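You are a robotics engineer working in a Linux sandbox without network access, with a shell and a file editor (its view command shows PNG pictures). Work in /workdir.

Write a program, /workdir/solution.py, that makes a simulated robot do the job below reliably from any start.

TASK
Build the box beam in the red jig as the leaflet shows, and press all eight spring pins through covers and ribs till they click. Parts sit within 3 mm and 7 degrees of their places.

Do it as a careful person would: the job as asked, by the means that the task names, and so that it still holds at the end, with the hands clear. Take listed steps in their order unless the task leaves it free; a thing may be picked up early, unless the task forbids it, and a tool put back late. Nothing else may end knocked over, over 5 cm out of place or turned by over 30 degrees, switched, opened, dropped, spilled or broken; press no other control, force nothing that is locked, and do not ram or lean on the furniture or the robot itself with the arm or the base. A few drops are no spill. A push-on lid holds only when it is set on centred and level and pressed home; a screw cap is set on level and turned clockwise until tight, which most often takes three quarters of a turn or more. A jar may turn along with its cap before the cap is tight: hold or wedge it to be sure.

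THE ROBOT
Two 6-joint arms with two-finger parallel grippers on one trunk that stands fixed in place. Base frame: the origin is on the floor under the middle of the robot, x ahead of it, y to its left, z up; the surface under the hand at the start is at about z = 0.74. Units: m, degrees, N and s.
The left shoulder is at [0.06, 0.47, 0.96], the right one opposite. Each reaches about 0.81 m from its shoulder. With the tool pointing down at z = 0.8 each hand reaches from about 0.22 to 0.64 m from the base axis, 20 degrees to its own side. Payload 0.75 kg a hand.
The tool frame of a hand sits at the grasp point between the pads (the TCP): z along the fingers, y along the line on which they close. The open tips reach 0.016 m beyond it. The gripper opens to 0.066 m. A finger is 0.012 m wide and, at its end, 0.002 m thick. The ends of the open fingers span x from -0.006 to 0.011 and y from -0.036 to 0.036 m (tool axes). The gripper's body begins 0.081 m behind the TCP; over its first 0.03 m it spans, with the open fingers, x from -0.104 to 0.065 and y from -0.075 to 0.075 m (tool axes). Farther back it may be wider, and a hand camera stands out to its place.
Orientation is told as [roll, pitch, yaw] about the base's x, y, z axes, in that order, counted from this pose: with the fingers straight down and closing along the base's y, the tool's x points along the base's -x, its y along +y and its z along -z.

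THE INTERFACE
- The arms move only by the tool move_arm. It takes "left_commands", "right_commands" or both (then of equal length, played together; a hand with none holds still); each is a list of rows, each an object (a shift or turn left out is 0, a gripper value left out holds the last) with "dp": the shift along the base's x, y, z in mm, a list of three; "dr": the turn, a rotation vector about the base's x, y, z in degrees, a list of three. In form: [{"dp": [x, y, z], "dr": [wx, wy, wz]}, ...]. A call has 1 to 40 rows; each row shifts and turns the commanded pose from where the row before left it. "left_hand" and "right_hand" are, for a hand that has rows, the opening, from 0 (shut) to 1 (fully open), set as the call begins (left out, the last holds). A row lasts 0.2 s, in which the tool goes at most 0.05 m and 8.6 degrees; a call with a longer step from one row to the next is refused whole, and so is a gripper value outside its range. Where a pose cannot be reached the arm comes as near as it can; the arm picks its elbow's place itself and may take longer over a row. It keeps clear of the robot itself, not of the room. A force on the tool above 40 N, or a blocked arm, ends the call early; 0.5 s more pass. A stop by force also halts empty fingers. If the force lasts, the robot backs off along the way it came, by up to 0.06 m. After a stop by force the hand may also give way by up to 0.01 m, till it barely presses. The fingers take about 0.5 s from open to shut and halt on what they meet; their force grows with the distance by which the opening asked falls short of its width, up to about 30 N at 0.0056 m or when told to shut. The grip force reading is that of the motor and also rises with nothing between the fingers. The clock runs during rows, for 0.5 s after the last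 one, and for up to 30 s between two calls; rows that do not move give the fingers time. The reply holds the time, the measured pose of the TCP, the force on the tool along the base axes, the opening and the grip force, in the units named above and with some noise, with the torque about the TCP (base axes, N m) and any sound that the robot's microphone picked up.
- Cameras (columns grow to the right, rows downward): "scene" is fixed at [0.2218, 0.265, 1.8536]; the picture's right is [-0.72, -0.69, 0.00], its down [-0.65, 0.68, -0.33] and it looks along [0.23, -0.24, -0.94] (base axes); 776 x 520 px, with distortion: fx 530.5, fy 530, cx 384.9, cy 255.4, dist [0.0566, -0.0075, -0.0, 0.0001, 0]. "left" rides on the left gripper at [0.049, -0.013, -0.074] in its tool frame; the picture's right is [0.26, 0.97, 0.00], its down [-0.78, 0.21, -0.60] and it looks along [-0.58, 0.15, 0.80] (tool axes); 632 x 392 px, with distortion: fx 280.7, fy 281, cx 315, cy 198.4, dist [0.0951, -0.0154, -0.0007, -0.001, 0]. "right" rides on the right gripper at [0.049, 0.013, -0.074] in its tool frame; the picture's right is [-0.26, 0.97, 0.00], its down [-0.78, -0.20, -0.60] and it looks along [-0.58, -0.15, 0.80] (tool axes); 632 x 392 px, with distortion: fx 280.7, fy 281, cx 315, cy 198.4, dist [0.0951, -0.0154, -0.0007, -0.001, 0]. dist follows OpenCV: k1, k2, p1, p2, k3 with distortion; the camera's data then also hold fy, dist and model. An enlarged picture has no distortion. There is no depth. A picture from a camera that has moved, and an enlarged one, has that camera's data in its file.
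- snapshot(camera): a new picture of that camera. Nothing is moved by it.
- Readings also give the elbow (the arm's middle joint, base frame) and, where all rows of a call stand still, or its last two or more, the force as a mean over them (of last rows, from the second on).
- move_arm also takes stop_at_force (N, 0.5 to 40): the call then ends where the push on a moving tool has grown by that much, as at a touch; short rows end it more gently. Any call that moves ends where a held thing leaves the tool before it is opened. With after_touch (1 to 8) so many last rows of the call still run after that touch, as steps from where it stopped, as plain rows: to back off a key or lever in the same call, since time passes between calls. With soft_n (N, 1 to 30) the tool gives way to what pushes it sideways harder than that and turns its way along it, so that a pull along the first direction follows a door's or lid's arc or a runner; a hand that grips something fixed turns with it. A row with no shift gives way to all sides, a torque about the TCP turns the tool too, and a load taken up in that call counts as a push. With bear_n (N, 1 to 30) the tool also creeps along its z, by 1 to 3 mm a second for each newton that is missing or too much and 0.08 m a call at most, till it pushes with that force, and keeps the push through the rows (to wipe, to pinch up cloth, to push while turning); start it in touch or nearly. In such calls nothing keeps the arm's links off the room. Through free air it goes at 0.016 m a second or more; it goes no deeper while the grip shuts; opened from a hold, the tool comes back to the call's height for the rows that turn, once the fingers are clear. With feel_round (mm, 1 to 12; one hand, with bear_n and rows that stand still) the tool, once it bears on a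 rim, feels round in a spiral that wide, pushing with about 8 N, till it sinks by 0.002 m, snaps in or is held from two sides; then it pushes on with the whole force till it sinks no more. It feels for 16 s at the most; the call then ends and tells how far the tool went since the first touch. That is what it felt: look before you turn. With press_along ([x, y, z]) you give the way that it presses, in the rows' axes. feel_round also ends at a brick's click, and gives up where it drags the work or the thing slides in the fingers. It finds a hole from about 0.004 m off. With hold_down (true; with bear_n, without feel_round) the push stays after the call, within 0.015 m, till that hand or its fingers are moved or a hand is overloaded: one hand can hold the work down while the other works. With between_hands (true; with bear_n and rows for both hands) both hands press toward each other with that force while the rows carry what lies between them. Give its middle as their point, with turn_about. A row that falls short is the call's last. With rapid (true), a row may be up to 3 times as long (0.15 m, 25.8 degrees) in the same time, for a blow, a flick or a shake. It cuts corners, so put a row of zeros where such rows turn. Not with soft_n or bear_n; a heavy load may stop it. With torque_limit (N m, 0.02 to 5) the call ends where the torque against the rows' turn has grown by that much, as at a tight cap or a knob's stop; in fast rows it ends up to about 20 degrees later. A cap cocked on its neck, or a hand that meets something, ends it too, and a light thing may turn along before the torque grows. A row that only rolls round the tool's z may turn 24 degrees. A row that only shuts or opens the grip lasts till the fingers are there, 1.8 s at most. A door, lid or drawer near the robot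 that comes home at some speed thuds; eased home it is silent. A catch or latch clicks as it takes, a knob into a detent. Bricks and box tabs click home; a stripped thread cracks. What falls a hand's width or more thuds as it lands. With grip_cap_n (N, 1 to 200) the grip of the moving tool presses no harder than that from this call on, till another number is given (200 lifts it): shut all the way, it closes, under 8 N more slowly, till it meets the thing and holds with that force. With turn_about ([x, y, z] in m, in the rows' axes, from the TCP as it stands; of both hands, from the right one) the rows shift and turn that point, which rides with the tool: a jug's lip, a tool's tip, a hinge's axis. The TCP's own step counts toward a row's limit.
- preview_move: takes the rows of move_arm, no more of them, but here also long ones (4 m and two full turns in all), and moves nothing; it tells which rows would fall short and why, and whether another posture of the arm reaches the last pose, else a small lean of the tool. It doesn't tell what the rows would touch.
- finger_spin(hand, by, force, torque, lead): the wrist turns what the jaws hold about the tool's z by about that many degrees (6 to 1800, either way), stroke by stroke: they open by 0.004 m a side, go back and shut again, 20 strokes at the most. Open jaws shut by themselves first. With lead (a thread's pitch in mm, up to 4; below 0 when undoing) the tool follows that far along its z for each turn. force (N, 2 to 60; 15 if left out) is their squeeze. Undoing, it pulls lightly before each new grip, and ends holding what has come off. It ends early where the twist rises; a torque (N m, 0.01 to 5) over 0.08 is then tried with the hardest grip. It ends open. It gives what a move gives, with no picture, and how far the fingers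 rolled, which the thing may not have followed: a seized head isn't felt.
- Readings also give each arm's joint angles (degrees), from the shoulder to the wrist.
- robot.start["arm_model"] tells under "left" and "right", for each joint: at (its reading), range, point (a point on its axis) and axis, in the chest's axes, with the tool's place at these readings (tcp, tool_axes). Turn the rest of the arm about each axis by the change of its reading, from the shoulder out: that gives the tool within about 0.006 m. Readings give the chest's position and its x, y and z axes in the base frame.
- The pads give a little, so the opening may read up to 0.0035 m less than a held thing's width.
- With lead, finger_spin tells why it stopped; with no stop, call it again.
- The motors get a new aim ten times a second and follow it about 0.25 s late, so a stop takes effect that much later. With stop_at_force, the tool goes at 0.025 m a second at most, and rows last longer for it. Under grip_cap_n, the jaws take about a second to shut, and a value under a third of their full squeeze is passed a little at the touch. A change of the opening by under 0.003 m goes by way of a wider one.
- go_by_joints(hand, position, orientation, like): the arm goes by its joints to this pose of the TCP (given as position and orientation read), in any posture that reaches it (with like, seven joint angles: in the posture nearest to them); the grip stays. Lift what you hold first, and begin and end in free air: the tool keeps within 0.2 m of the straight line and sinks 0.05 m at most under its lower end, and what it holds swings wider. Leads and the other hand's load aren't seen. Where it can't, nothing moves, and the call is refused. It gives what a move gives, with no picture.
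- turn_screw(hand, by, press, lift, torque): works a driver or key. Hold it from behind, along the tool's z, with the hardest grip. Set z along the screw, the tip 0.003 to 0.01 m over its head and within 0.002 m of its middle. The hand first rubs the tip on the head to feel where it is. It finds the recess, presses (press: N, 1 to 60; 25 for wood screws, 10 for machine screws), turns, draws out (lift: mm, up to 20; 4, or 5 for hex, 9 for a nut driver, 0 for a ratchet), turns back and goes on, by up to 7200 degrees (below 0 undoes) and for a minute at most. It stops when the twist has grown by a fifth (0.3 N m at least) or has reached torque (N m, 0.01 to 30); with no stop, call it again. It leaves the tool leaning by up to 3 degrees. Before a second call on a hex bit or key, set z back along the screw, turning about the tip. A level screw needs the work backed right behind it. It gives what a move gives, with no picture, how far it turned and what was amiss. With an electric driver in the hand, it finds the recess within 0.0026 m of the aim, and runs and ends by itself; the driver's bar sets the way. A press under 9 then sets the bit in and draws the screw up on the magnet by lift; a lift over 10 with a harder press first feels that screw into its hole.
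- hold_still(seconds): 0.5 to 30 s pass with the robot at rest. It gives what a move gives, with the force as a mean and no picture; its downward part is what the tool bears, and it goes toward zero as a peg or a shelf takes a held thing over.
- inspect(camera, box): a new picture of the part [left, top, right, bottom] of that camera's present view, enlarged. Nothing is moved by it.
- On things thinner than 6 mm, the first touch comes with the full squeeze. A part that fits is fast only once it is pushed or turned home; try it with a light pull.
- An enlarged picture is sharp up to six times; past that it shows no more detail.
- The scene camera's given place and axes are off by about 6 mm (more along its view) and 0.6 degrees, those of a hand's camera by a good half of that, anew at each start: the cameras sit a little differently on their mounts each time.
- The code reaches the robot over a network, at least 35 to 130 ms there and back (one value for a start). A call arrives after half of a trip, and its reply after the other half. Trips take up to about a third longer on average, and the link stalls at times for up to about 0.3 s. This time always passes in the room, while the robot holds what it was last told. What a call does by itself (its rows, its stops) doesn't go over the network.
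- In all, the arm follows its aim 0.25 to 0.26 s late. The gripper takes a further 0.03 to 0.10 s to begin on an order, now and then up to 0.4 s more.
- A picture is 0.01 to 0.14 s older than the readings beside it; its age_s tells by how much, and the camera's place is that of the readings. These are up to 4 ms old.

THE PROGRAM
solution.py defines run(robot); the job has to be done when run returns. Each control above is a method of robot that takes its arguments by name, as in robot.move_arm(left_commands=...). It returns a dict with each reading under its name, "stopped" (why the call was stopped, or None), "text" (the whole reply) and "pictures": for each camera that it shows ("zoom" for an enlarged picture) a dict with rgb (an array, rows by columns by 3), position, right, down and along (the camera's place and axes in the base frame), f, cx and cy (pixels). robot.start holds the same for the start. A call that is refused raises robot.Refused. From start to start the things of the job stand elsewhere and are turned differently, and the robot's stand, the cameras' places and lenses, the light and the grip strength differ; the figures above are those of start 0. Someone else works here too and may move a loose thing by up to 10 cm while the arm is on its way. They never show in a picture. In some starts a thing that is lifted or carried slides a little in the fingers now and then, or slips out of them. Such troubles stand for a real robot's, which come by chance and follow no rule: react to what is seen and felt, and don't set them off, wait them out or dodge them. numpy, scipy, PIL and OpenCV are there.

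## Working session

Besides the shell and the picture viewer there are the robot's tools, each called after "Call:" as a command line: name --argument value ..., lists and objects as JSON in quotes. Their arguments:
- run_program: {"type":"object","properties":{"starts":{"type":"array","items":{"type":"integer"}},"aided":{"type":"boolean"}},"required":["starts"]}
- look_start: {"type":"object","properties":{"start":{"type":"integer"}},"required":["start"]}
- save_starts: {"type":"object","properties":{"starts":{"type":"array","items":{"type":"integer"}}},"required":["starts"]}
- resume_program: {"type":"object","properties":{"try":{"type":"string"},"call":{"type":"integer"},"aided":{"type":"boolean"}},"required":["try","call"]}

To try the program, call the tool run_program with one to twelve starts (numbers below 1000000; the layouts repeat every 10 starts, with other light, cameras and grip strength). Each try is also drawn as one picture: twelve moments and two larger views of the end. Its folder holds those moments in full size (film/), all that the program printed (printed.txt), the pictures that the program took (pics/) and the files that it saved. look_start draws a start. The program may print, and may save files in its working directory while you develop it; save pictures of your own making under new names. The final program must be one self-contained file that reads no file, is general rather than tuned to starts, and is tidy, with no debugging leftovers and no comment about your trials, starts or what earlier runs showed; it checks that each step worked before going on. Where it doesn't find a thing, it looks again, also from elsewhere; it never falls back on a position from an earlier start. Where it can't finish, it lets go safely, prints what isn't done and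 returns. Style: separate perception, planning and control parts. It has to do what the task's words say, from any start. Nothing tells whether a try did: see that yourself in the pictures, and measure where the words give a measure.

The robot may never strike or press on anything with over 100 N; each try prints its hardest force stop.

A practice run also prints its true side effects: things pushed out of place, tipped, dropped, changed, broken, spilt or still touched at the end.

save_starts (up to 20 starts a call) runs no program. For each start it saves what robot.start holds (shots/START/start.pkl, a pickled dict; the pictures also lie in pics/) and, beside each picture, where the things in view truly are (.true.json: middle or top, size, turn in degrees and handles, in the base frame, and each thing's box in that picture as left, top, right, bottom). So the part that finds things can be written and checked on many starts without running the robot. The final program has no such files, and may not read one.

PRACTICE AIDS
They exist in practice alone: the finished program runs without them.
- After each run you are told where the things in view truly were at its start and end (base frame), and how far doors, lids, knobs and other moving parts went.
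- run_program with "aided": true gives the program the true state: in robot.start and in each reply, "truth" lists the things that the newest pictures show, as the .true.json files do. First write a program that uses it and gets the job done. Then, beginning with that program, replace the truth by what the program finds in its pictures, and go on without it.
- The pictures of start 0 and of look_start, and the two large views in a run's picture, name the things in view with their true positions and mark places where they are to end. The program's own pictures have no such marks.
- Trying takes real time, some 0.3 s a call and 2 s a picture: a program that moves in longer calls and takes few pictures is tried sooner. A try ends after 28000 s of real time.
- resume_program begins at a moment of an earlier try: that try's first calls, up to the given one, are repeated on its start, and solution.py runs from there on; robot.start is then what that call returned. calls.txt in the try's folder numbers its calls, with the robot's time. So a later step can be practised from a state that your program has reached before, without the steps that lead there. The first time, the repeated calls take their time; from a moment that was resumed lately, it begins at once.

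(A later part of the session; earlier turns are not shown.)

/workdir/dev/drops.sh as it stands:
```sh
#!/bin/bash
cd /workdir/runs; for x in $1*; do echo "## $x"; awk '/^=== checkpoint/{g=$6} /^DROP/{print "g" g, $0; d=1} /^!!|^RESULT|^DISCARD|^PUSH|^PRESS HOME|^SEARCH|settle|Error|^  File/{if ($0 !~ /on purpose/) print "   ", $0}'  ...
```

Call:
run_program --starts '[80,87,82,85]' --aided true

```text
start 80: the program ran to its end; ended at 4160 s after 1667 calls; force stops 3, the hardest at 40 N; side effects: beam pin is still touched; beam pin does not stay where it was left; beam pin does not stay where it was left; beam pin does not stay where it was left; picture: runs/048_start80/film.png
truly, at the start (base frame, m): notched channel middle [0.418, 0.064, 0.763], turned -90.0 degrees; flanged rib middle [0.489, 0.151, 0.759], turned -4.0 degrees; flanged rib middle [0.442, 0.263, 0.759], turned -121.0 degrees; flanged rib middle [0.501, 0.557, 0.759], turned -164.0 degrees; flanged rib middle [0.336, 0.299, 0.759], turned 74.0 degrees; baffle plate middle [0.595, 0.43, 0.779], turned -90.0 degrees; baffle plate middle [0.595, 0.39, 0.779], turned -90.0 degrees; baffle plate middle [0.595, 0.35, 0.779], turned -90.0 degrees; hat cover middle [0.352, -0.183, 0.748], turned -13.0 degrees; hat cover middle [0.468, -0.162, 0.748], turned -97.0 degrees; spring pin middle [0.413, -0.269, 0.746], turned -16.0 degrees; spring pin middle [0.327, 0.208, 0.746], turned 57.0 degrees; spring pin middle [0.601, -0.31, 0.746], turned 121.0 degrees; spring pin middle [0.369, -0.1, 0.746], turned -81.0 degrees; spring pin middle [0.478, -0.28, 0.746], turned -67.0 degrees; spring pin middle [0.474, 0.043, 0.746], turned 170.0 degrees
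truly, at the end (base frame, m): notched channel middle [0.55, 0.109, 0.783], turned -91.0 degrees; flanged rib middle [0.549, 0.075, 0.788], turned -92.0 degrees; flanged rib middle [0.546, 0.013, 0.807], turned 88.0 degrees; baffle plate middle [0.546, -0.018, 0.802], turned -91.0 degrees; baffle plate middle [0.549, 0.109, 0.795], turned -92.0 degrees; baffle plate middle [0.552, 0.237, 0.788], turned -91.0 degrees; hat cover middle [0.545, 0.049, 0.825], turned -92.0 degrees; hat cover middle [0.549, 0.175, 0.805], turned 89.0 degrees; spring pin middle [0.564, 0.144, 0.812], turned 86.0 degrees; spring pin middle [0.566, 0.204, 0.809], turned 101.0 degrees; spring pin middle [0.531, 0.145, 0.809], turned -116.0 degrees; spring pin middle [0.416, 0.068, 0.762], turned -157.0 degrees; spring pin middle [0.533, 0.204, 0.806], turned 99.0 degrees; spring pin middle [0.56, 0.019, 0.842], turned -57.0 degrees; spring pin middle [0.561, 0.077, 0.823], turned 71.0 degrees; spring pin middle [0.349, 0.001, 0.746], turned 142.0 degrees

start 87: the program ran to its end; ended at 3383 s after 964 calls; force stops 1, the hardest at 40 N; side effects: none; picture: runs/048_start87/film.png
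truly, at the start (base frame, m): notched channel middle [0.375, -0.029, 0.763], turned -98.0 degrees; flanged rib middle [0.527, 0.137, 0.759], turned 7.0 degrees; flanged rib middle [0.565, 0.305, 0.759], turned -76.0 degrees; flanged rib middle [0.511, 0.253, 0.759], turned -78.0 degrees; flanged rib middle [0.431, 0.302, 0.759], turned -103.0 degrees; baffle plate middle [0.595, 0.23, 0.779], turned -90.0 degrees; baffle plate middle [0.595, 0.19, 0.779], turned -90.0 degrees; baffle plate middle [0.595, 0.15, 0.779], turned -90.0 degrees; hat cover middle [0.382, -0.383, 0.748], turned -84.0 degrees; hat cover middle [0.457, -0.34, 0.748], turned -86.0 degrees; spring pin middle [0.366, -0.258, 0.746], turned 22.0 degrees; spring pin middle [0.479, -0.065, 0.749], turned -92.0 degrees; spring pin middle [0.319, -0.203, 0.746], turned 7.0 degrees; spring pin middle [0.529, -0.278, 0.746], turned -114.0 degrees; spring pin middle [0.627, -0.214, 0.748], turned -85.0 degrees; spring pin middle [0.78, -0.43, 0.746], turned 29.0 degrees
truly, at the end (base frame, m): notched channel middle [0.555, -0.09, 0.773], turned -90.0 degrees; flanged rib middle [0.356, 0.0, 0.759], turned 144.0 degrees; flanged rib middle [0.555, -0.058, 0.771], turned 90.0 degrees; flanged rib middle [0.552, -0.021, 0.761], turned 4.0 degrees; flanged rib middle [0.422, 0.303, 0.749], turned -128.0 degrees; baffle plate middle [0.595, 0.23, 0.779], turned -90.0 degrees; baffle plate middle [0.595, 0.19, 0.779], turned -90.0 degrees; baffle plate middle [0.595, 0.15, 0.779], turned -90.0 degrees; hat cover middle [0.382, -0.383, 0.748], turned -84.0 degrees; hat cover middle [0.457, -0.34, 0.748], turned -86.0 degrees; spring pin middle [0.366, -0.258, 0.746], turned 22.0 degrees; spring pin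 middle [0.479, -0.065, 0.749], turned -92.0 degrees; spring pin middle [0.319, -0.203, 0.746], turned 7.0 degrees; spring pin middle [0.529, -0.278, 0.746], turned -114.0 degrees; spring pin middle [0.627, -0.214, 0.748], turned -85.0 degrees; spring pin middle [0.768, -0.415, 0.746], turned 28.0 degrees

start 82: the program ran to its end; ended at 2994 s after 1182 calls; force stops 6, the hardest at 41 N; side effects: none; picture: runs/048_start82/film.png
truly, at the start (base frame, m): notched channel middle [0.361, 0.056, 0.763], turned -92.0 degrees; flanged rib middle [0.353, 0.348, 0.759], turned 74.0 degrees; flanged rib middle [0.272, 0.064, 0.759], turned -168.0 degrees; flanged rib middle [0.282, 0.24, 0.759], turned -38.0 degrees; flanged rib middle [0.409, 0.283, 0.759], turned 154.0 degrees; baffle plate middle [0.545, 0.28, 0.779], turned -90.0 degrees; baffle plate middle [0.545, 0.24, 0.779], turned -90.0 degrees; baffle plate middle [0.545, 0.2, 0.779], turned -90.0 degrees; hat cover middle [0.331, -0.393, 0.748], turned 42.0 degrees; hat cover middle [0.443, -0.352, 0.748], turned -96.0 degrees; spring pin middle [0.581, -0.224, 0.746], turned -110.0 degrees; spring pin middle [0.688, -0.272, 0.746], turned -158.0 degrees; spring pin middle [0.583, -0.359, 0.746], turned 164.0 degrees; spring pin middle [0.39, -0.145, 0.746], turned -93.0 degrees; spring pin middle [0.603, -0.076, 0.746], turned -159.0 degrees; spring pin middle [0.354, -0.239, 0.746], turned -173.0 degrees
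truly, at the end (base frame, m): notched channel middle [0.463, -0.027, 0.773], turned -70.0 degrees; flanged rib middle [0.388, 0.057, 0.787], turned 59.0 degrees; flanged rib middle [0.369, 0.14, 0.749], turned -104.0 degrees; baffle plate middle [0.507, -0.147, 0.785], turned -70.0 degrees; baffle plate middle [0.464, -0.026, 0.785], turned -70.0 degrees; baffle plate middle [0.419, 0.094, 0.785], turned -70.0 degrees; hat cover middle [0.358, 0.096, 0.757], turned -61.0 degrees; hat cover middle [0.485, -0.086, 0.798], turned -70.0 degrees; spring pin middle [0.599, -0.208, 0.746], turned 54.0 degrees; spring pin middle [0.688, -0.272, 0.746], turned -158.0 degrees; spring pin middle [0.315, -0.025, 0.746], turned 144.0 degrees; spring pin middle [0.299, -0.112, 0.746], turned -77.0 degrees; spring pin middle [0.495, -0.068, 0.809], turned 67.0 degrees; spring pin middle [0.362, -0.192, 0.746], turned -37.0 degrees; spring pin middle [0.37, 0.15, 0.756], turned -79.0 degrees; spring pin middle [0.358, 0.062, 0.761], turned 33.0 degrees

start 85: the program ran to its end; ended at 2537 s after 888 calls; force stops 0; side effects: none; picture: runs/048_start85/film.png
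truly, at the start (base frame, m): notched channel middle [0.378, -0.001, 0.763], turned 94.0 degrees; flanged rib middle [0.364, 0.207, 0.759], turned -17.0 degrees; flanged rib middle [0.375, 0.382, 0.759], turned 89.0 degrees; flanged rib middle [0.458, 0.429, 0.759], turned -146.0 degrees; flanged rib middle [0.666, 0.227, 0.759], turned -126.0 degrees; baffle plate middle [0.545, 0.38, 0.779], turned -90.0 degrees; baffle plate middle [0.545, 0.34, 0.779], turned -90.0 degrees; baffle plate middle [0.545, 0.3, 0.779], turned -90.0 degrees; hat cover middle [0.36, -0.292, 0.748], turned 118.0 degrees; hat cover middle [0.493, -0.366, 0.748], turned -8.0 degrees; spring pin middle [0.627, -0.06, 0.746], turned -172.0 degrees; spring pin middle [0.625, 0.085, 0.746], turned -41.0 degrees; spring pin middle [0.27, 0.052, 0.746], turned 42.0 degrees; spring pin middle [0.407, -0.194, 0.746], turned 87.0 degrees; spring pin middle [0.673, -0.129, 0.746], turned 168.0 degrees; spring pin middle [0.442, -0.119, 0.746], turned -159.0 degrees
truly, at the end (base frame, m): notched channel middle [0.505, 0.06, 0.773], turned 90.0 degrees; flanged rib middle [0.505, 0.094, 0.771], turned 90.0 degrees; flanged rib middle [0.505, 0.155, 0.771], turned -90.0 degrees; flanged rib middle [0.505, -0.034, 0.771], turned 90.0 degrees; flanged rib middle [0.505, 0.027, 0.771], turned -90.0 degrees; baffle plate middle [0.501, -0.065, 0.807], turned 96.0 degrees; baffle plate middle [0.505, 0.06, 0.785], turned 90.0 degrees; baffle plate middle [0.505, 0.188, 0.785], turned 90.0 degrees; hat cover middle [0.36, -0.292, 0.748], turned 118.0 degrees; hat cover middle [0.493, -0.366, 0.748], turned -8.0 degrees; spring pin middle [0.627, -0.06, 0.746], turned -172.0 degrees; spring pin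 middle [0.294, 0.307, 0.746], turned 73.0 degrees; spring pin middle [0.27, 0.052, 0.746], turned 42.0 degrees; spring pin middle [0.407, -0.194, 0.746], turned 87.0 degrees; spring pin middle [0.673, -0.129, 0.746], turned 168.0 degrees; spring pin middle [0.442, -0.119, 0.746], turned -159.0 degrees
```

```bash
cd /workdir && bash dev/drops.sh 048 | cut -c1-130
```

```text
## 048_start80
 SEARCH ['rib']
 [67] settle rib loose [339.9 297.7 758.0] up [-0.0 -0.0 1.0] TRUE[3.9 -1.3 -1.0]
 PUSH pin [637. -222. 746.] by right t22H way [-2. -39. 0.]
 PUSH pin [639. -225. 746.] by right t22H way [-1. -39. 0.]
 SEARCH ['rib']
 PUSH pin [635. 47. 746.] by left t37H way [27. 53. 0.]
 PUSH pin [637. 46. 746.] by left t43H way [26. 53. 0.]
 SEARCH ['rib']
 !! [122] the fingers shut to 12 mm on the pin
 !! [123] the left arm's move ended early: stopped in row 5 (left hand): the held thing left the tool
 SEARCH ['rib']
 DISCARD pin
 !! [161] the left arm's move ended early: stopped in row 3 (left hand): the held thing left the tool
 SEARCH ['rib']
g1) DROP rib travel at [504.8 173.6 858.9]
 SEARCH ['rib', 'rib']
 [228] settle rib perched [506.7 177.9 796.4] up [-0.1 0.2 1.0] TRUE[2.7 -1.1 0.4]
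g2) DROP rib travel at [549.9 204.6 858.5]
 SEARCH ['rib']
 [293] settle rib perched [563.5 200.9 794.0] up [-0.0 -0.7 0.7] TRUE[3.5 -1.1 0.0]
g5) DROP baffle lineup at [556.2 238.4 845.9]
 SEARCH ['baffle']
 [439] settle baffle perched [566.4 237.2 798.3] up [0.0 -0.6 0.8] TRUE[3.4 -0.8 -0.7]
g7) DROP baffle travel at [524.7 -27.6 919.8]
 SEARCH ['baffle']
 [571] settle baffle perched [413.4 -172.0 751.8] up [-1.0 -0.3 -0.1] TRUE[4.4 -1.0 -1.2]
g8) DROP cover travel at [503.6 215.7 917.5]
 [663] settle cover loose [412.3 221.9 747.7] up [-0.0 -0.0 -1.0] TRUE[4.3 -0.1 -0.3]
 !! [705] the cover has slid in the fingers
g9) DROP cover lineup at [555.3 47.8 848.7]
 SEARCH ['cover']
 [800] settle cover perched [557.7 45.4 798.6] up [0.0 0.0 1.0] TRUE[2.7 0.4 0.6]
g12) DROP pin travel at [522.4 192.7 864.4]
g13) DROP pin travel at [522.6 141.8 930.6]
 SEARCH ['pin']
 !! [1235] the fingers shut to 16 mm on the pin
 DISCARD pin
 SEARCH ['pin']
 !! [1301] the pin is not where it was
 SEARCH ['pin']
 PUSH pin [429. 67. 747.] by left t0H way [15. 6. 0.]
 !! [1353] the pin is not where it was
 SEARCH ['pin']
 PUSH pin [430. 393. 746.] by left t0L way [4. -15. 0.]
 PUSH pin [429. 394. 746.] by left t0H way [5. -15. 0.]
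 SEARCH ['pin']
 !! [1463] the pin is not where it was
 SEARCH ['pin']
g16) DROP pin lineup at [541.8 14.2 828.1]
 SEARCH ['pin', 'pin']
 [1577] settle pin perched [548.2 12.1 807.3] up [-0.2 -0.0 1.0] TRUE[-23.8 -3.9 4.3]
 PRESS HOME [1.6 -3.5 4.9 -9.2 9.1 -89.7]
 !! [1594] the pin isn't home
 SEARCH ['pin']
 [1613] settle pin perched [543.3 0.3 804.6] up [-0.7 0.0 0.7] TRUE[-28.7 -15.7 1.6]
 !! [1622] the fingers don't get down beside the pin, 3 mm short
 !! [1665] the right arm's move ended early: stopped in row 4 (right hand): the force on the tool passed its limit at 40 N 
 !! [1666] the right arm's move ended early: stopped in row 7 (right hand): the force on the tool passed its limit at 40 N 
 !! [1667] the right arm's move ended early: stopped in row 9 (right hand): the force on the tool passed its limit at 40 N 
 File "solution.py", line 3127, in run
 File "solution.py", line 2982, in leave
 File "solution.py", line 2629, in back_off
 File "solution.py", line 3069, in g
 File "solution.py", line 2043, in glide
 File "solution.py", line 2110, in sweep
 File "solution.py", line 3157, in send
 File "solution.py", line 3089, in send
 File "solution.py", line 2018, in send
## 048_start82
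 PUSH pin [584. -353. 747.] by right t0L way [5. -59. 0.]
 PUSH pin [585. -353. 746.] by right t0L way [6. -59. 0.]
g1) DROP rib travel at [483.1 27.1 921.7]
 SEARCH ['rib']
 [137] settle rib perched [497.5 32.5 803.5] up [-0.0 0.7 0.8] TRUE[-0.5 4.5 -1.5]
 !! [166] the rib has slid in the fingers
g3) DROP rib travel at [491.2 -64.8 858.1]
 SEARCH ['rib']
 [267] settle rib perched [505.8 -65.5 800.5] up [-0.0 -0.6 0.8] TRUE[0.8 6.5 -1.5]
g5) DROP baffle travel at [497.1 93.8 869.3]
 SEARCH ['baffle']
 [364] settle baffle perched [512.9 92.9 798.0] up [0.0 -0.6 0.8] TRUE[-0.1 4.9 -1.0]
g6) DROP baffle travel at [484.6 -35.8 859.7]
 SEARCH ['baffle']
 [427] settle baffle perched [504.0 -24.0 810.9] up [-0.4 0.7 0.6] TRUE[1.0 5.0 -1.1]
g7) DROP baffle travel at [485.9 -160.4 938.8]
 !! [499] no hand gets at the baffle
 SEARCH ['baffle']
 [519] settle baffle perched [475.4 -249.6 755.4] up [1.0 0.1 0.2] TRUE[1.4 8.4 4.4]
 DISCARD baffle
 SEARCH ['baffle']
 [563] settle baffle perched [359.4 153.2 771.8] up [0.0 -0.0 1.0] TRUE[-0.6 5.2 -1.2]
g8) DROP cover travel at [482.9 -84.0 928.8]
 [667] settle cover loose [409.9 -99.9 747.7] up [0.0 0.0 -1.0] TRUE[-1.1 3.1 -0.3]
g9) DROP cover travel at [506.1 -111.4 860.8]
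 SEARCH ['cover']
 [713] settle cover perched [506.1 -98.3 795.8] up [0.0 -0.0 1.0] TRUE[1.1 5.7 -2.2]
g10) DROP pin travel at [501.8 -86.2 900.7]
 SEARCH ['pin']
g11) DROP pin travel at [498.3 -15.0 885.9]
g12) DROP pin lineup at [488.1 60.8 835.2]
 SEARCH ['pin', 'pin']
 !! [1025] the pin has slid in the fingers
 !! [1055] the pin isn't home
 SEARCH ['pin']
 !! [1123] the left arm's move ended early: stopped in row 7 (left hand): the force on the tool passed its limit at 40 N 
 !! [1124] the left arm's move ended early: stopped in row 7 (left hand): the force on the tool passed its limit at 40 N 
 !! [1125] the left arm's move ended early: stopped in row 7 (left hand): the force on the tool passed its limit at 40 N 
 !! [1126] the left arm's move ended early: stopped in row 8 (left hand): the force on the tool passed its limit at 40 N 
 DISCARD pin
 !! [1130] the left arm's move ended early: stopped in row 8 (left hand): the force on the tool passed its limit at 40 N 
 DISCARD pin
 !! [1179] the left arm's move ended early: stopped in row 9 (left hand): the force on the tool passed its limit at 41 N 
 RESULT 12 calls 1182 real 2515
## 048_start85
g2) DROP rib travel at [502.5 174.6 858.0]
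 SEARCH ['rib']
 [145] settle rib perched [518.3 170.7 792.8] up [-0.2 -0.6 0.8] TRUE[8.3 -3.3 -4.2]
g3) DROP rib lineup at [510.5 26.4 824.6]
 SEARCH ['rib']
 [222] settle rib perched [511.6 22.4 794.3] up [0.2 -0.2 1.0] TRUE[5.6 -7.6 -1.7]
g5) DROP baffle travel at [511.3 187.4 872.9]
 SEARCH ['baffle']
 [332] settle baffle perched [508.4 185.3 807.0] up [0.0 0.3 1.0] TRUE[6.4 -2.7 0.0]
 [334] settle baffle perched [507.5 196.9 808.9] up [-0.0 -0.3 1.0] TRUE[5.5 8.9 1.9]
 !! [342] the baffle is not seen in the fingers
 !! [346] the baffle is not seen in the fingers
g6) DROP baffle travel at [525.3 106.0 874.7]
 SEARCH ['baffle']
 [427] settle baffle perched [502.6 109.0 809.9] up [-0.0 -0.6 0.8] TRUE[5.6 1.0 -4.1]
 !! [432] the baffle is not where it was
 SEARCH ['baffle']
 [452] settle baffle perched [504.1 105.0 812.4] up [-0.0 -0.6 0.8] TRUE[7.1 -3.0 -1.6]
g7) DROP baffle travel at [487.9 -72.0 997.2]
 !! [524] no hand gets at the baffle
 SEARCH ['baffle']
 !! [579] no baffle is to be seen
 SEARCH ['baffle']
 !! [636] no baffle is to be seen
 SEARCH ['baffle']
 [680] settle baffle perched [508.7 125.7 801.6] up [-1.0 0.0 0.1]
 !! [685] the baffle is not where it was
 SEARCH ['baffle']
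 !! [752] no baffle is to be seen
 !! [766] no hand gets at the baffle
 SEARCH ['baffle']
 !! [821] no baffle is to be seen
 SEARCH ['baffle']
 !! [886] no baffle is to be seen
 RESULT 7 calls 888 real 1903
## 048_start87
 PUSH pin [783. -428. 746.] by right t49L way [-13. 23. 0.]
 PUSH pin [784. -428. 746.] by right t49H way [-13. 23. 0.]
 !! [97] the rib is not seen in the fingers
 !! [98] the left arm's move ended early: stopped in row 1 (left hand): the held thing left the tool
g1) DROP rib lineup at [561.6 -57.3 828.3]
 SEARCH ['rib']
 [157] settle rib perched [555.7 -56.1 791.6] up [-0.1 -0.3 1.0] TRUE[2.7 -0.1 0.6]
g2) DROP rib travel at [543.1 8.0 854.6]
 SEARCH ['rib']
 !! [300] the rib is held up, 17 mm short
 !! [322] the rib has slid in the fingers
 DISCARD rib
 SEARCH ['rib', 'rib']
 [351] settle rib perched [404.0 106.5 764.5] up [-0.1 -1.0 0.2] TRUE[6.0 -1.5 -2.5]
 [385] settle rib perched [555.3 -2.2 760.6] up [1.0 0.0 0.0] TRUE[3.3 -0.2 -0.4]
 PUSH rib [555. -2. 761.] by left t37H way [4. -15. 0.]
 SEARCH ['rib']
 [468] settle rib perched [559.3 -4.3 765.2] up [1.0 0.1 0.0] TRUE[6.3 1.7 4.2]
 PUSH rib [559. -4. 765.] by left t37L way [3. -16. 0.]
 SEARCH ['rib']
 [491] settle rib perched [554.3 -12.7 761.8] up [1.0 0.0 -0.1] TRUE[3.3 -1.7 0.8]
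 PUSH rib [554. -13. 762.] by left t37L way [-4. -15. 0.]
 SEARCH ['rib']
 [539] settle rib perched [555.1 -11.6 760.5] up [1.0 0.0 -0.0] TRUE[4.1 -0.6 -0.5]
 PUSH rib [555. -12. 761.] by left t37L way [3. -16. 0.]
 !! [548] the left arm's move ended early: stopped in row 8 (left hand): the force on the tool passed its limit at 40 N 
 PUSH rib [556. -11. 761.] by left t37L way [3. -16. 0.]
 PUSH rib [556. -16. 765.] by left t37L way [3. -16. 0.]
 SEARCH ['rib']
 [626] settle rib perched [554.8 -17.4 765.5] up [1.0 0.0 0.1] TRUE[1.8 1.6 4.5]
 PUSH rib [555. -17. 766.] by left t30L way [-10. -12. 0.]
 SEARCH ['rib']
 [689] settle rib perched [557.3 -19.6 761.6] up [1.0 -0.0 -0.0] TRUE[5.3 0.4 0.6]
 PUSH rib [557. -20. 762.] by left t37L way [-5. -15. 0.]
 SEARCH ['rib']
 [754] settle rib perched [557.1 -20.3 761.3] up [1.0 -0.0 0.0] TRUE[5.1 0.7 0.3]
 !! [754] no hand gets at the rib
 SEARCH ['rib']
 [806] settle rib perched [557.5 -20.3 761.7] up [1.0 0.0 0.1] TRUE[5.5 0.7 0.7]
 !! [806] no hand gets at the rib
 SEARCH ['rib']
 [858] settle rib perched [557.4 -20.4 761.7] up [1.0 0.0 0.1] TRUE[5.4 0.6 0.7]
 !! [858] no hand gets at the rib
 SEARCH ['rib']
 [910] settle rib perched [557.5 -20.4 761.8] up [1.0 0.0 0.1] TRUE[5.5 0.6 0.8]
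 !! [910] no hand gets at the rib
 SEARCH ['rib']
 [962] settle rib perched [557.5 -20.7 761.2] up [1.0 0.0 0.0] TRUE[5.5 0.3 0.2]
 !! [962] no hand gets at the rib
 RESULT 2 calls 964 real 3068
```

```bash
cd /workdir && python3 dev/build.py && cmp solution.py /tmp/solution_047.py && echo same && wc -l src/* && cat src/i_job.py
```

```text
2999 lines
same
   212 src/a_geometry.py
   207 src/b_shapes.py
   299 src/c1_fitting.py
   307 src/c2_survey.py
   191 src/d_kinematics.py
   671 src/e_planning.py
   257 src/f_arm.py
   334 src/g_cell.py
   359 src/h_skills.py
   162 src/i_job.py
  2999 total


# ======================================================================================
# THE JOB
# ======================================================================================

GOALS = ([Goal(CHANNEL, np.eye(4), 13)]
         + [Goal(RIB, level_pose((x, 0, 2), yaw), 44) for x, yaw in ((33, 0), (95, 180), (-33, 180), (-95, 0))]
         + [Goal(BAFFLE, pose((x, 0, 2)), 44) for x in (128, 0, -128)]
         + [Goal(COVER, pose((x, 0, 40)), 28) for x in (64, -64)]
         + [Goal(PIN, pose((half * x, y, 30.3)), 11.7) for half in (1, -1) for y in (-16.5, 16.5) for x in (94, 34)])
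STEPS_PER_GOAL, SETBACKS_PER_GOAL = 70, 14


class Job:
    """Fills the goals in the leaflet's order. Each step is chosen afresh from what is known of the bench."""

    def __init__(self, robot):
        self.bench = Bench(robot)
        self.hands, self.models = Hands(self.bench), [arm.model for arm in self.bench.arms]
        self.at_hand = None

    def open_goals(self):
        return GOALS[len(self.bench.of(None, "set")):]

    def channel(self):
        """The channel's pose in the jig, which leaves it a little play."""
        seat = shifted(self.bench.of(JIG)[0].at, 10 * Z)
        for placed in self.bench.of(CHANNEL, "set"):
            at = max((placed.at @ twin for twin in CHANNEL.twins), key=lambda at: at[:3, 0] @ seat[:3, 0])
            return nudged(seat, np.clip(gap(seat, at), -CHANNEL_PLAY, CHANNEL_PLAY))
        return seat

    def goals_before(self, thing):
        return list(itertools.takewhile(lambda goal: goal.kind is not thing.kind, self.open_goals()))

    def planner(self, thing):
        earlier = self.goals_before(thing)
        return Planner(self.models, self.open_goals()[len(earlier)], earlier, self.channel(),
                       self.bench.obstacles(thing), self.bench.table_edge)

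    def must_move(self, thing):
        """Whether a part whose turn hasn't come is in the way, or would be hard to get at once the beam has grown."""
        bench, channel = self.bench, self.channel()
        shape, at = self.open_goals()[0].filled(channel)
        if thing.state == "perched" or Room([(thing.kind.shape, thing.at)]).clearance(shape, at, 2) < 2:
            return True
        built = [(other.kind.shape, other.at) for other in bench.of(None, "fixed", "set")]
        later = Room(built + [goal.filled(channel) for goal in self.goals_before(thing)])
        if thing.kind is BAFFLE or thing.failures + thing.pushes > 9:
            return False
        cost = taking_cost(self.models, thing.kind, thing.at, later, HARD_TAKING)
        if EASY_TAKING < cost <= HARD_TAKING:
            return taking_cost(self.models, thing.kind, thing.at, bench.room(thing), cost) < cost - 2
        return cost > HARD_TAKING

    def take(self, things):
        """Picks up the easiest of these parts, or pushes it free if that is hard or has failed. Else gives False."""
        moves = [(self.planner(thing).from_table(thing.at, thing.failures), thing) for thing in things]
        moves.sort(key=lambda pair: pair[0].rank() + 2 * pair[1].failures if pair[0] else 99 + pair[1].failures)
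        for move, thing in moves:
            self.at_hand = thing
            cost = move.taking_cost if move and thing.failures % 4 < 3 else np.inf
            hard = cost > EASY_TAKING if thing.state == "loose" and thing.pushes < 3 else np.isinf(cost)
            push = hard and freeing_push(self.models, thing.kind, thing.at, self.bench.room(thing),
                                         self.bench.table_edge, thing.failures % 3 + max(thing.pushes - 3, 0))
            if push and push.cost() + 2 < cost:
                self.hands.push(thing, push)
            elif move:
                self.hands.pick_up(thing, move)
            if push or move:
                return True
        return False

    def deliver(self, arm):
        """Takes a held part to its goal, to the other hand, or to a better place on the table."""
        thing = self.at_hand = arm.load
        planner = self.planner(thing)
        move = planner.from_hand(arm.model, thing.held_grasp())
        if move is None:
            self.hands.discard(arm)
            self.bench.survey()
        elif move.final:
            self.hands.build_in(arm, planner.goal, move.destination)
        elif move.taker:
            self.hands.hand_over(arm, move)
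        else:
            self.hands.set_down(arm, move.destination)

    def advance(self):
        """Takes the next step toward the first open goal."""
        bench, goal = self.bench, self.open_goals()[0]
        home = goal.poses(self.channel())[0]
        for arm in bench.arms:
            if arm.load:
                return self.deliver(arm)
        for thing in bench.of(PIN, "perched"):
            if goal.kind is PIN and (sunk(thing.at, home) or stands_in_hole(thing.at, home) and thing.failures % 4 < 3):
                self.at_hand = thing
                return self.hands.press_home(thing, home)
        for thing in bench.of(None, "perched", "loose"):
            if thing.kind is not goal.kind and self.must_move(thing) and self.take([thing]):
                return
        things = bench.of(goal.kind, "perched") or bench.of(goal.kind, "loose")
        if not things:
            raise Setback(f"no {goal.kind.name} is to be seen")
        if not self.take(things):
            for thing in things:
                bench.refute(thing)
            raise Setback(f"no hand gets at the {goal.kind.name}")

    def recover(self):
        """After a setback: gets the hands clear, and looks over the table again unless a part is still held.

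        A part that keeps failing to go in is put aside if another is missing, which may lie in its way.
        """
        if self.at_hand:
            self.at_hand.failures += 1
        for arm in self.bench.arms:
            if not arm.parked:
                self.hands.back_off(arm)
            if arm.load and arm.load.failures % 3 == 2 and self.bench.of(None, "lost"):
                self.hands.discard(arm)
        if not self.bench.of(None, "held"):
            self.bench.survey()

    def fill(self, goal):
        """Works at a goal; tells whether it got filled."""
        step, setbacks = self.advance, 0
        for _ in range(STEPS_PER_GOAL):
            try:
                step()
                step = self.advance
            except (Setback, ValueError, cv2.error) as setback:
                print(setback)
                step, setbacks = self.recover, setbacks + 1
            if goal not in self.open_goals() or setbacks > SETBACKS_PER_GOAL:
                break
        return goal not in self.open_goals()

    def leave(self):
        """Lays down whatever is held, and takes the hands away."""
        for arm in self.bench.arms:
            if arm.load:
                self.hands.back_off(arm)
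            if arm.load:
                self.hands.discard(arm)
        self.bench.park(*self.bench.arms)


def run(robot):
    job = Job(robot)
    try:
        job.bench.take_stock()
        for goal in GOALS:
            if not job.fill(goal):
                break
        job.leave()
    except Setback as setback:
        print(setback)
    missing = [goal.kind.name for goal in job.open_goals()]
    print("Not done: " + ", ".join(missing) if missing else "The beam is built and all eight pins are home.")
```

```bash
cd /workdir && cat src/h_skills.py
```

```text
# ======================================================================================
# CONTROL: handling the parts
# ======================================================================================

FINGERTIPS = np.array([2.5, 0, 16])
CHANNEL_STAGES = (13, 4), (10, 4), (0, 11.5)  # heights to aim at on the way down, each with what it may be missed by
WEB_STAGES = (36, 3.5), (27, 4), (21, 4), (17, 4), (8, 3.5), (0, 10.5)
PIN_PROBES = [np.zeros(3)] + [radius * about_z(first + angle)[:, 0] for radius, first in ((2.2, 0), (3.8, 30))
                              for angle in (0, 180, 60, 240, 120, 300)]


class Hands:
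    """Picks parts up, passes them on, sets them down and builds them in. A step that fails raises a Setback."""

    def __init__(self, bench):
        self.bench = bench

    def visit(self, thing, side, approach, opening):
        """Brings a hand near a part that lies about, for a close look. Gives the arm and how far the part was off."""
        bench, arm, before = self.bench, self.bench.summon(side), thing.at
        lookout = stand_off(arm.model, shifted(thing.at @ approach, 10 * Z), arm.carried(opening), bench.room())
        arm.travel(lookout, bench.room(), opening)
        view = arm.look()
        for stand in bench.of(PIN_STAND):
            if Room([(stand.kind.shape, stand.at)]).clearance(thing.kind.shape, thing.at, 25) < 25:
                bench.recognise(view, stand)
        if not bench.recognise(view, thing):
            bench.refute(thing)
            raise Setback(f"the {thing.kind.name} is not where it was")
        thing.sighted = True
        return arm, gap(before, thing.at)

    def reach_down(self, arm, tool, opening, thing, width=0):
        """Lowers the fingers beside a part of some width. If the table would stop one, they close in on the way."""
        landing = (hand_on_table(opening, arm.side, tool)[1] - tool)[2, 3]
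        complaint = f"the fingers don't get down beside the {thing.kind.name}"
        arm.glide(shifted(tool, HOVER * Z), shifted(tool, (landing + 11) * Z), opening=opening)
        arm.lower(tool, FINGERTIPS, (landing + 4, landing * (landing > 3)), 3 + landing * (landing <= 3), complaint)
        if landing > 3:
            arm.grip(min(width + 7, opening))
            arm.lower(tool, FINGERTIPS, (1,), landing + 3, complaint)

    def pick_up(self, thing, move):
        """Takes a part. Leaves it if a close look shows that the planned grasp won't do."""
        arm, surprise = self.visit(thing, move.side, move.approach, move.opening)
        room = self.bench.room(thing)
        if np.linalg.norm(surprise[3:]) > 30 or not move.still_fits(arm.model, thing.kind, thing.at, room):
            return
        tool, thing.haunts = thing.at @ move.approach, [thing.at]
        self.reach_down(arm, tool, move.opening, thing, move.grasp.width)
        self.close_on(arm, thing, move.grasp, move.twist.any() or not move.grasp.fine)
        arm.glide(shifted(arm.tool, HOVER * Z))
        self.check_hold(arm, arm.look())

    def push(self, thing, push):
        """Slides a part over the table with the shut fingers."""
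        known, (arm, surprise) = thing.sighted, self.visit(thing, push.side, push.approach, 40)
        if np.linalg.norm(surprise) > (6 if known else 1):
            return
        tool, thing.pushes = thing.at @ push.approach, thing.pushes + 1
        self.reach_down(arm, tool, 0, thing)
        arm.glide(shifted(tool, push.way), free=False)
        arm.step_to(shifted(tool, push.way), FINGERTIPS, 0, free=False)
        arm.glide(shifted(arm.tool, HOVER * Z - 4 * unit(push.way)), free=False)
        before, thing.at, thing.state, thing.sighted = thing.at, push.outcome, "loose", False
        self.bench.survey()
        thing.failures = thing.failures + 1 if thing.kind.resemble(before, thing.at) else 0

    def close_on(self, arm, thing, grasp, any_hold=False):
        """Shuts the fingers on a part, which turns and shifts it to lie square between them.

        They shut gently at first on a pin, which a hard pinch in the wrong place would shoot away.
        Any hold may be kept on a part that is hard to get at: it serves to bring the part to a better place.
        """
        opening, in_hand = arm.opening, inverse(arm.tool) @ thing.at
        for force in (5, 9) * (thing.kind is PIN):
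            if arm.width > grasp.width + 3:
                arm.grip(0, force)
        sound = thing.kind is not PIN or grasp.width - 1.7 < arm.width < grasp.width + 3
        if sound:
            arm.grip(0)
        width = arm.width
        if not (sound and grasp.matches(width)):
            if any_hold and arm.holds_something():
                arm.hold(thing, in_hand, Grasp(grasp.tool, grasp.point, width, fine=False))
            else:
                arm.grip(opening)
            raise Setback(f"the fingers shut to {width:.0f} mm on the {thing.kind.name}")
        closing, pinched = in_hand[:3, :3] @ grasp.tool[:3, 1], carry(in_hand, grasp.point)
        square = turn(unit(np.cross(closing, Y)) * angle_between(closing, Y))
        arm.hold(thing, pose(pinched * [1, 0, 1], square) @ shifted(in_hand, -pinched), grasp)

    def check_hold(self, arm, view):
        """Sees how the part sits in the fingers now; tells how far it has slid or swung."""
        thing = arm.load
        spreads = [thing.slip_doubt(arm.tool, *slip) for slip in ((0.6, 0.8, 0.6), (3, 6, 2), (8, 25, 4))]
        screens = [(other.kind.shape, other.at) for other in self.bench.of(None, "set")]
        expected = arm.tool @ thing.in_hand
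        fit = likeliest_fit([view], thing.kind, expected, spreads, screens)
        if not (fit.shows(thing.kind, expected) and arm.holds_something()):
            raise Setback(f"the {thing.kind.name} is not seen in the fingers")
        slide = gap(expected, fit.at)
        thing.at, thing.in_hand = fit.at, inverse(arm.tool) @ fit.at
        return max(np.linalg.norm(slide[:3]), np.linalg.norm(slide[3:]))

    def let_go(self, arm, state):
        """Opens the fingers as far as there is room, and lifts the hand off the part."""
        thing, room = arm.load, self.bench.room()
        thing.at, thing.state, arm.load = arm.tool @ thing.in_hand, state, None
        openings = [min(thing.grasp.width + spare, FULL_OPENING) for spare in SPARES + (4,)]
        tools = [shifted(arm.tool, rise * Z) for rise in (0, 10, 24)]
        roomy = [opening for opening in openings
                 if all(room.clearance(hand_shape(opening, arm.side), tool, 2) > 1.5 for tool in tools)]
        arm.grip((roomy + openings[-1:])[0])
        self.withdraw(arm)

    def withdraw(self, arm):
        above = raised(arm.model, shifted(arm.tool, HOVER * Z), np.zeros((1, 3)), 0)
        arm.glide(above, stand_off(arm.model, above, arm.carried(), self.bench.room(), 25))

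    def set_down(self, arm, destination):
        """Puts the held part on the table. Keeps it if it turns out to have slipped far."""
        thing = arm.load
        arm.travel(shifted(destination @ inverse(thing.in_hand), HOVER * Z), self.bench.room())
        if self.check_hold(arm, arm.look()) > 5:
            return
        tool, point = destination @ inverse(thing.in_hand), thing.kind.middle(thing.in_hand)
        arm.glide(shifted(tool, 22 * Z), shifted(tool, 9 * Z))
        arm.step_to(tool, point, 3)
        arm.step_to(tool, point, -1, free=False)
        self.let_go(arm, "loose")
        thing.at = shifted(destination, (thing.kind.middle(thing.at) - thing.kind.middle(destination)) * [1, 1, 0])
        thing.failures = 0

    def discard(self, arm):
        """Lowers a part onto free table, however it sits in the fingers, and lets it go."""
        tool = dropping_tool(arm.model, self.bench.room(), self.bench.table_edge)
        arm.travel(shifted(tool, 75 * Z), self.bench.room())
        for height in range(66, 0, -7):
            arm.step_to(tool, FINGERTIPS, height, free=False)
            if arm.height(tool, FINGERTIPS) > height + 3.5:
                break
        self.let_go(arm, "lost")

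    def back_off(self, arm):
        """After a setback: lifts the hand clear, and sees whether it still holds its part."""
        if arm.load and not arm.holds_something():
            arm.load.at, arm.load.state, arm.load = arm.tool @ arm.load.in_hand, "lost", None
        arm.glide(raised(arm.model, arm.tool, np.zeros((1, 3)), arm.tool[2, 3] + 45), free=False)
        if arm.load:
            try:
                self.check_hold(arm, arm.look())
            except Setback:
                self.discard(arm)

    def hand_over(self, giver, move):
        """Holds the part out; the other hand looks at it, comes along its fingers and takes it."""
        bench, thing, taker = self.bench, giver.load, self.bench.other(giver)
        giver.travel(move.destination @ inverse(thing.in_hand), bench.room())
        self.check_hold(giver, giver.look())
        tool, opening = thing.at @ move.taker.approach, min(thing.grasp.width + 16, FULL_OPENING)
        taker.travel(shifted(tool, -90 * tool[:3, 2]), bench.room_for(taker), move.taker.opening)
        try:
            taker.glide(shifted(tool, -45 * tool[:3, 2]))
            screens = [(fingers_shape(giver.width), giver.tool)]
            fit = fit_shape([taker.look()], thing.kind.shape, thing.at, doubt(3, 1), screens)
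            if fit.support < 0.35:
                raise Setback(f"the {taker.side} hand doesn't see the {thing.kind.name} that is held out")
            thing.at, tool = fit.at, fit.at @ move.taker.approach
            taker.glide(shifted(tool, -25 * tool[:3, 2]), tool)
            taker.nudge(taker.miss(tool, 16 * Z))
            self.close_on(taker, thing, move.taker.grasp)
            giver.load = None
            giver.grip(opening)
        finally:
            idle = taker if giver.load else giver
            idle.glide(shifted(idle.tool, -90 * idle.tool[:3, 2]))
            bench.park(idle)
        self.check_hold(taker, taker.look())

    def look_across(self, holder, destination):
        """The other hand looks at a part that is held over its place, from a side that the holder's camera lacks.

        Gives the pose to aim at, which makes up for what the holder's camera has got wrong.
        """
        bench, thing, other = self.bench, holder.load, self.bench.other(holder)
        tool = best_view(other.model, thing.kind.middle(thing.at), (240, 300, 380), bench.room_for(other),
                         lambda sight: 5 * (1 - abs(sight @ holder.tool[:3, 1])))
        if tool is None:
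            return destination
        other.travel(tool, bench.room_for(other), FULL_OPENING)
        holder.take(other.reply)
        thing.at = holder.tool @ thing.in_hand
        view = bench.true_up(other.look(), destination)
        close = other.look(view.box_round(thing.kind.shape, thing.at, 3))
        close.camera = view.camera
        bench.park(other)
        slip = thing.slip_doubt(holder.tool, 4, 8, 1.0)
        spread = slip + doubt(0.6, 0.3) + doubt_along(thing.at[:3, 3] - close.camera[:3, 3], 3)
        fit = fit_shape([close], thing.kind.shape, thing.at, spread, [(fingers_shape(holder.width), holder.tool)])
        if not fit.shows(thing.kind):
            return destination
        return destination @ inverse(nudged(thing.at, slip @ np.linalg.solve(spread, gap(thing.at, fit.at)))) @ thing.at

    def aim_at(self, arm, aim, leeway=4.0):
        """Looks at the held part and at the beam; gives a pose in the beam as this arm has to aim at it."""
        view = arm.look()
        if self.check_hold(arm, view) > leeway:
            raise Setback(f"the {arm.load.kind.name} has slid in the fingers")
        return self.bench.seen_place(view, aim)

    def build_in(self, arm, goal, destination):
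        """Puts the held part in its place. Keeps it if it turns out to have slipped far."""
        bench, thing = self.bench, arm.load
        above = shifted(destination @ inverse(thing.in_hand), (goal.rise + 10) * Z)
        arm.travel(stand_off(arm.model, above, arm.carried(), bench.room(), 25), bench.room())
        view, thing.haunts[1:] = arm.look(), [destination]
        if self.check_hold(arm, view) > 5:
            return
        place, aim, arm.sounds = bench.seen_place(view, destination), destination, []
        if thing.kind is BAFFLE or thing.kind is not CHANNEL and thing.failures % 2:
            aim = self.look_across(arm, destination)
        insert = {COVER: self.slip_in, PIN: self.plug_in}.get(thing.kind, self.lower_in)
        insert(arm, goal, place @ inverse(destination) @ aim, aim)
        self.let_go(arm, "perched")
        self.check_set(arm, thing, destination, by_sight=thing.kind is not PIN)

    def lower_in(self, arm, goal, place, aim):
        """Lowers a channel, rib or baffle between its guides, which take it the last bit of the way.

        Ears are kept to the near side of their notches, since an arm that bears on something slides outward.
        """
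        thing = arm.load
        near = -1.8 * aim[:3, 0] * (aim[:3, 0] @ arm.model.outward(arm.tool))
        within, stages = (3.0, CHANNEL_STAGES) if thing.kind is CHANNEL else (1.0, WEB_STAGES)
        arm.line_up(place @ inverse(thing.in_hand), thing.in_hand[:3, 3], goal.rise + 3, within)
        tool, foot = self.aim_at(arm, aim) @ inverse(thing.in_hand), thing.in_hand[:3, 3]
        for height, leeway in stages:
            if arm.height(tool, foot) > height + 1:
                arm.step_to(shifted(tool, near * (height > 15)), foot, height, free=False)
            for force in (5, 8, 11):
                if arm.height(tool, foot) > height + leeway:
                    arm.press(force)
                    self.aim_at(arm, aim)
                    tool = shifted(tool, -arm.miss(tool, foot) * [1, 1, 0])
            if arm.height(tool, foot) > height + leeway:
                raise Setback(f"the {thing.kind.name} is held up, {arm.height(tool, foot):.0f} mm short")

    def slip_in(self, arm, goal, place, aim):
        """A cover has no lead-in. It goes in askew and leans on the farther baffle, then on the far wall.

        That way the shoulder keeps turning one way, and the sagging arm is pushed into the corner, not out of it.
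        """
        thing, away = arm.load, aim[:3, 3] - arm.linkage.shoulder
        far_end, far_side = (unit(axis * [1, 1, 0]) * np.sign(axis @ away) for axis in aim[:3, :2].T)

        def askew(along, across, pitch, roll):
            step = np.r_[along * far_end + across * far_side, np.cross(Z, pitch * far_end + roll * far_side)]
            return nudged(place, step) @ inverse(thing.in_hand)

        arm.line_up(askew(-3, -3, 5, 0), thing.in_hand[:3, 3], goal.rise + 12, 1.5)
        place, foot = self.aim_at(arm, aim), thing.in_hand[:3, 3]
        arm.lower(askew(-3, -3, 5, 0), foot, (34, 29), 2.5, "the cover doesn't get past the first baffle")
        arm.lower(askew(0.8, -3, 5, 0), foot, (25, 19), 2.5, "the cover doesn't get past the second baffle")
        arm.glide(shifted(askew(0, -3, 0, 6), 13 * Z), free=False)
        place, foot = self.aim_at(arm, aim), thing.in_hand[:3, 3]
        arm.lower(askew(0, -3, 0, 6), foot, (9.5, 6), 1.8, "the cover doesn't get past the far wall")
        arm.lower(askew(0, 3.5, 0, 6), foot, (4.5, 2.5), 3.5, "the cover doesn't get down on the ribs")

    def plug_in(self, arm, goal, place, aim):
        """Probes for the hole with the pin's tip, then presses the pin in."""
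        thing, surface = arm.load, goal.rise
        for offset in PIN_PROBES[:7 + 6 * (thing.failures > 1)]:
            arm.line_up(shifted(place, offset) @ inverse(thing.in_hand), thing.in_hand[:3, 3], goal.rise + 4, 0.8)
            place = self.aim_at(arm, aim)
            probe, tip = shifted(place, offset) @ inverse(thing.in_hand), thing.in_hand[:3, 3]
            arm.step_to(probe, tip, goal.rise + 1)
            arm.step_to(probe, tip, goal.rise - 3, free=False)
            arm.press(4)
            surface = max(surface, arm.height(probe, tip))
            if arm.height(probe, tip) < surface - 2.7:
                self.aim_at(arm, aim)
                break
        else:
            raise Setback("the pin doesn't find its hole")
        try:
            self.press_in(arm, probe, tip, (8, 11, 14, 17))
        except Setback:
            if not self.may_have_locked(arm, place):
                raise

    def may_have_locked(self, arm, place):
        """Whether the held pin may be so deep in its hole that lifting it would pull the beam apart."""
        try:
            self.check_hold(arm, arm.look())
        except Setback:
            return True
        return "snap" in arm.sounds or sunk(arm.load.at, place)

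    def press_in(self, arm, home, point, forces):
        """Bears down on a pin ever harder, till it snaps or a point of the tool has passed its home place."""
        begin = arm.miss(home, point)
        try:
            for force in forces:
                if "snap" in arm.sounds or arm.height(home, point) < -2:
                    break
                if np.linalg.norm((arm.miss(home, point) - begin)[:2]) > 2 + force / 5:
                    raise Setback("the pin slides aside")
                arm.press(force)
        finally:
            arm.press(0)

    def press_home(self, thing, destination):
        """Pinches the plunger of a pin that stands in its hole, and bears down on its collar."""
        bench = self.bench
        move = pressing_move([arm.model for arm in bench.arms], destination, bench.room(thing))
        if move is None:
            raise Setback("no hand gets at the standing pin")
        arm, standing = bench.summon(move.side), thing.at[2, 3] - destination[2, 3]
        above = shifted(destination @ move.approach, (standing + 10) * Z)
        arm.travel(stand_off(arm.model, above, arm.carried(move.opening), bench.room(), 25), bench.room(), move.opening)
        home = bench.seen_place(arm.look(), destination) @ move.approach
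        point = carry(inverse(move.approach), move.grasp.point)
        arm.line_up(home, point, standing + 10, 1.2)
        arm.lower(home, point, (standing + 5, standing + 1.5), 3, "the fingers don't get down beside the plunger")
        arm.sounds = []
        arm.grip(0)
        try:
            self.press_in(arm, home, point, (8, 11, 14, 17, 20, 24))
        finally:
            arm.grip(move.opening)
        self.withdraw(arm)
        self.check_set(arm, thing, destination)

    def check_set(self, arm, thing, destination, by_sight=True):
        """Looks from two sides, or three if in doubt, whether a part that was let go sits in its place.

        A pin that has snapped is home. A silent one that only looks home is pressed once more before it counts.
        """
        bench, kind = self.bench, thing.kind
        if kind is PIN and "snap" in arm.sounds:
            thing.at, thing.state = destination, "set"
            return
        views, spreads = [bench.true_up(arm.look(), destination)], [doubt(0.6, 0.8), doubt(3, 5), doubt(8, 15)]
        for _ in range(2):
            view = bench.look_at(kind.middle(destination), 45, views)
            views += [bench.true_up(view, destination)] if view else []
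            fit = likeliest_fit(views, kind, destination, spreads, bench.shapes(thing))
            if fit.shows(kind) and kind.agree(fit.at, destination):
                break
        if not fit.shows(kind):
            thing.state = "lost"
            raise Setback(f"the {kind.name} is not seen in its place")
        if not (by_sight and kind.agree(fit.at, destination)):
            thing.at = fit.at
            raise Setback(f"the {kind.name} isn't home")
        thing.at, thing.state = fit.at if kind is CHANNEL else destination, "set"
```

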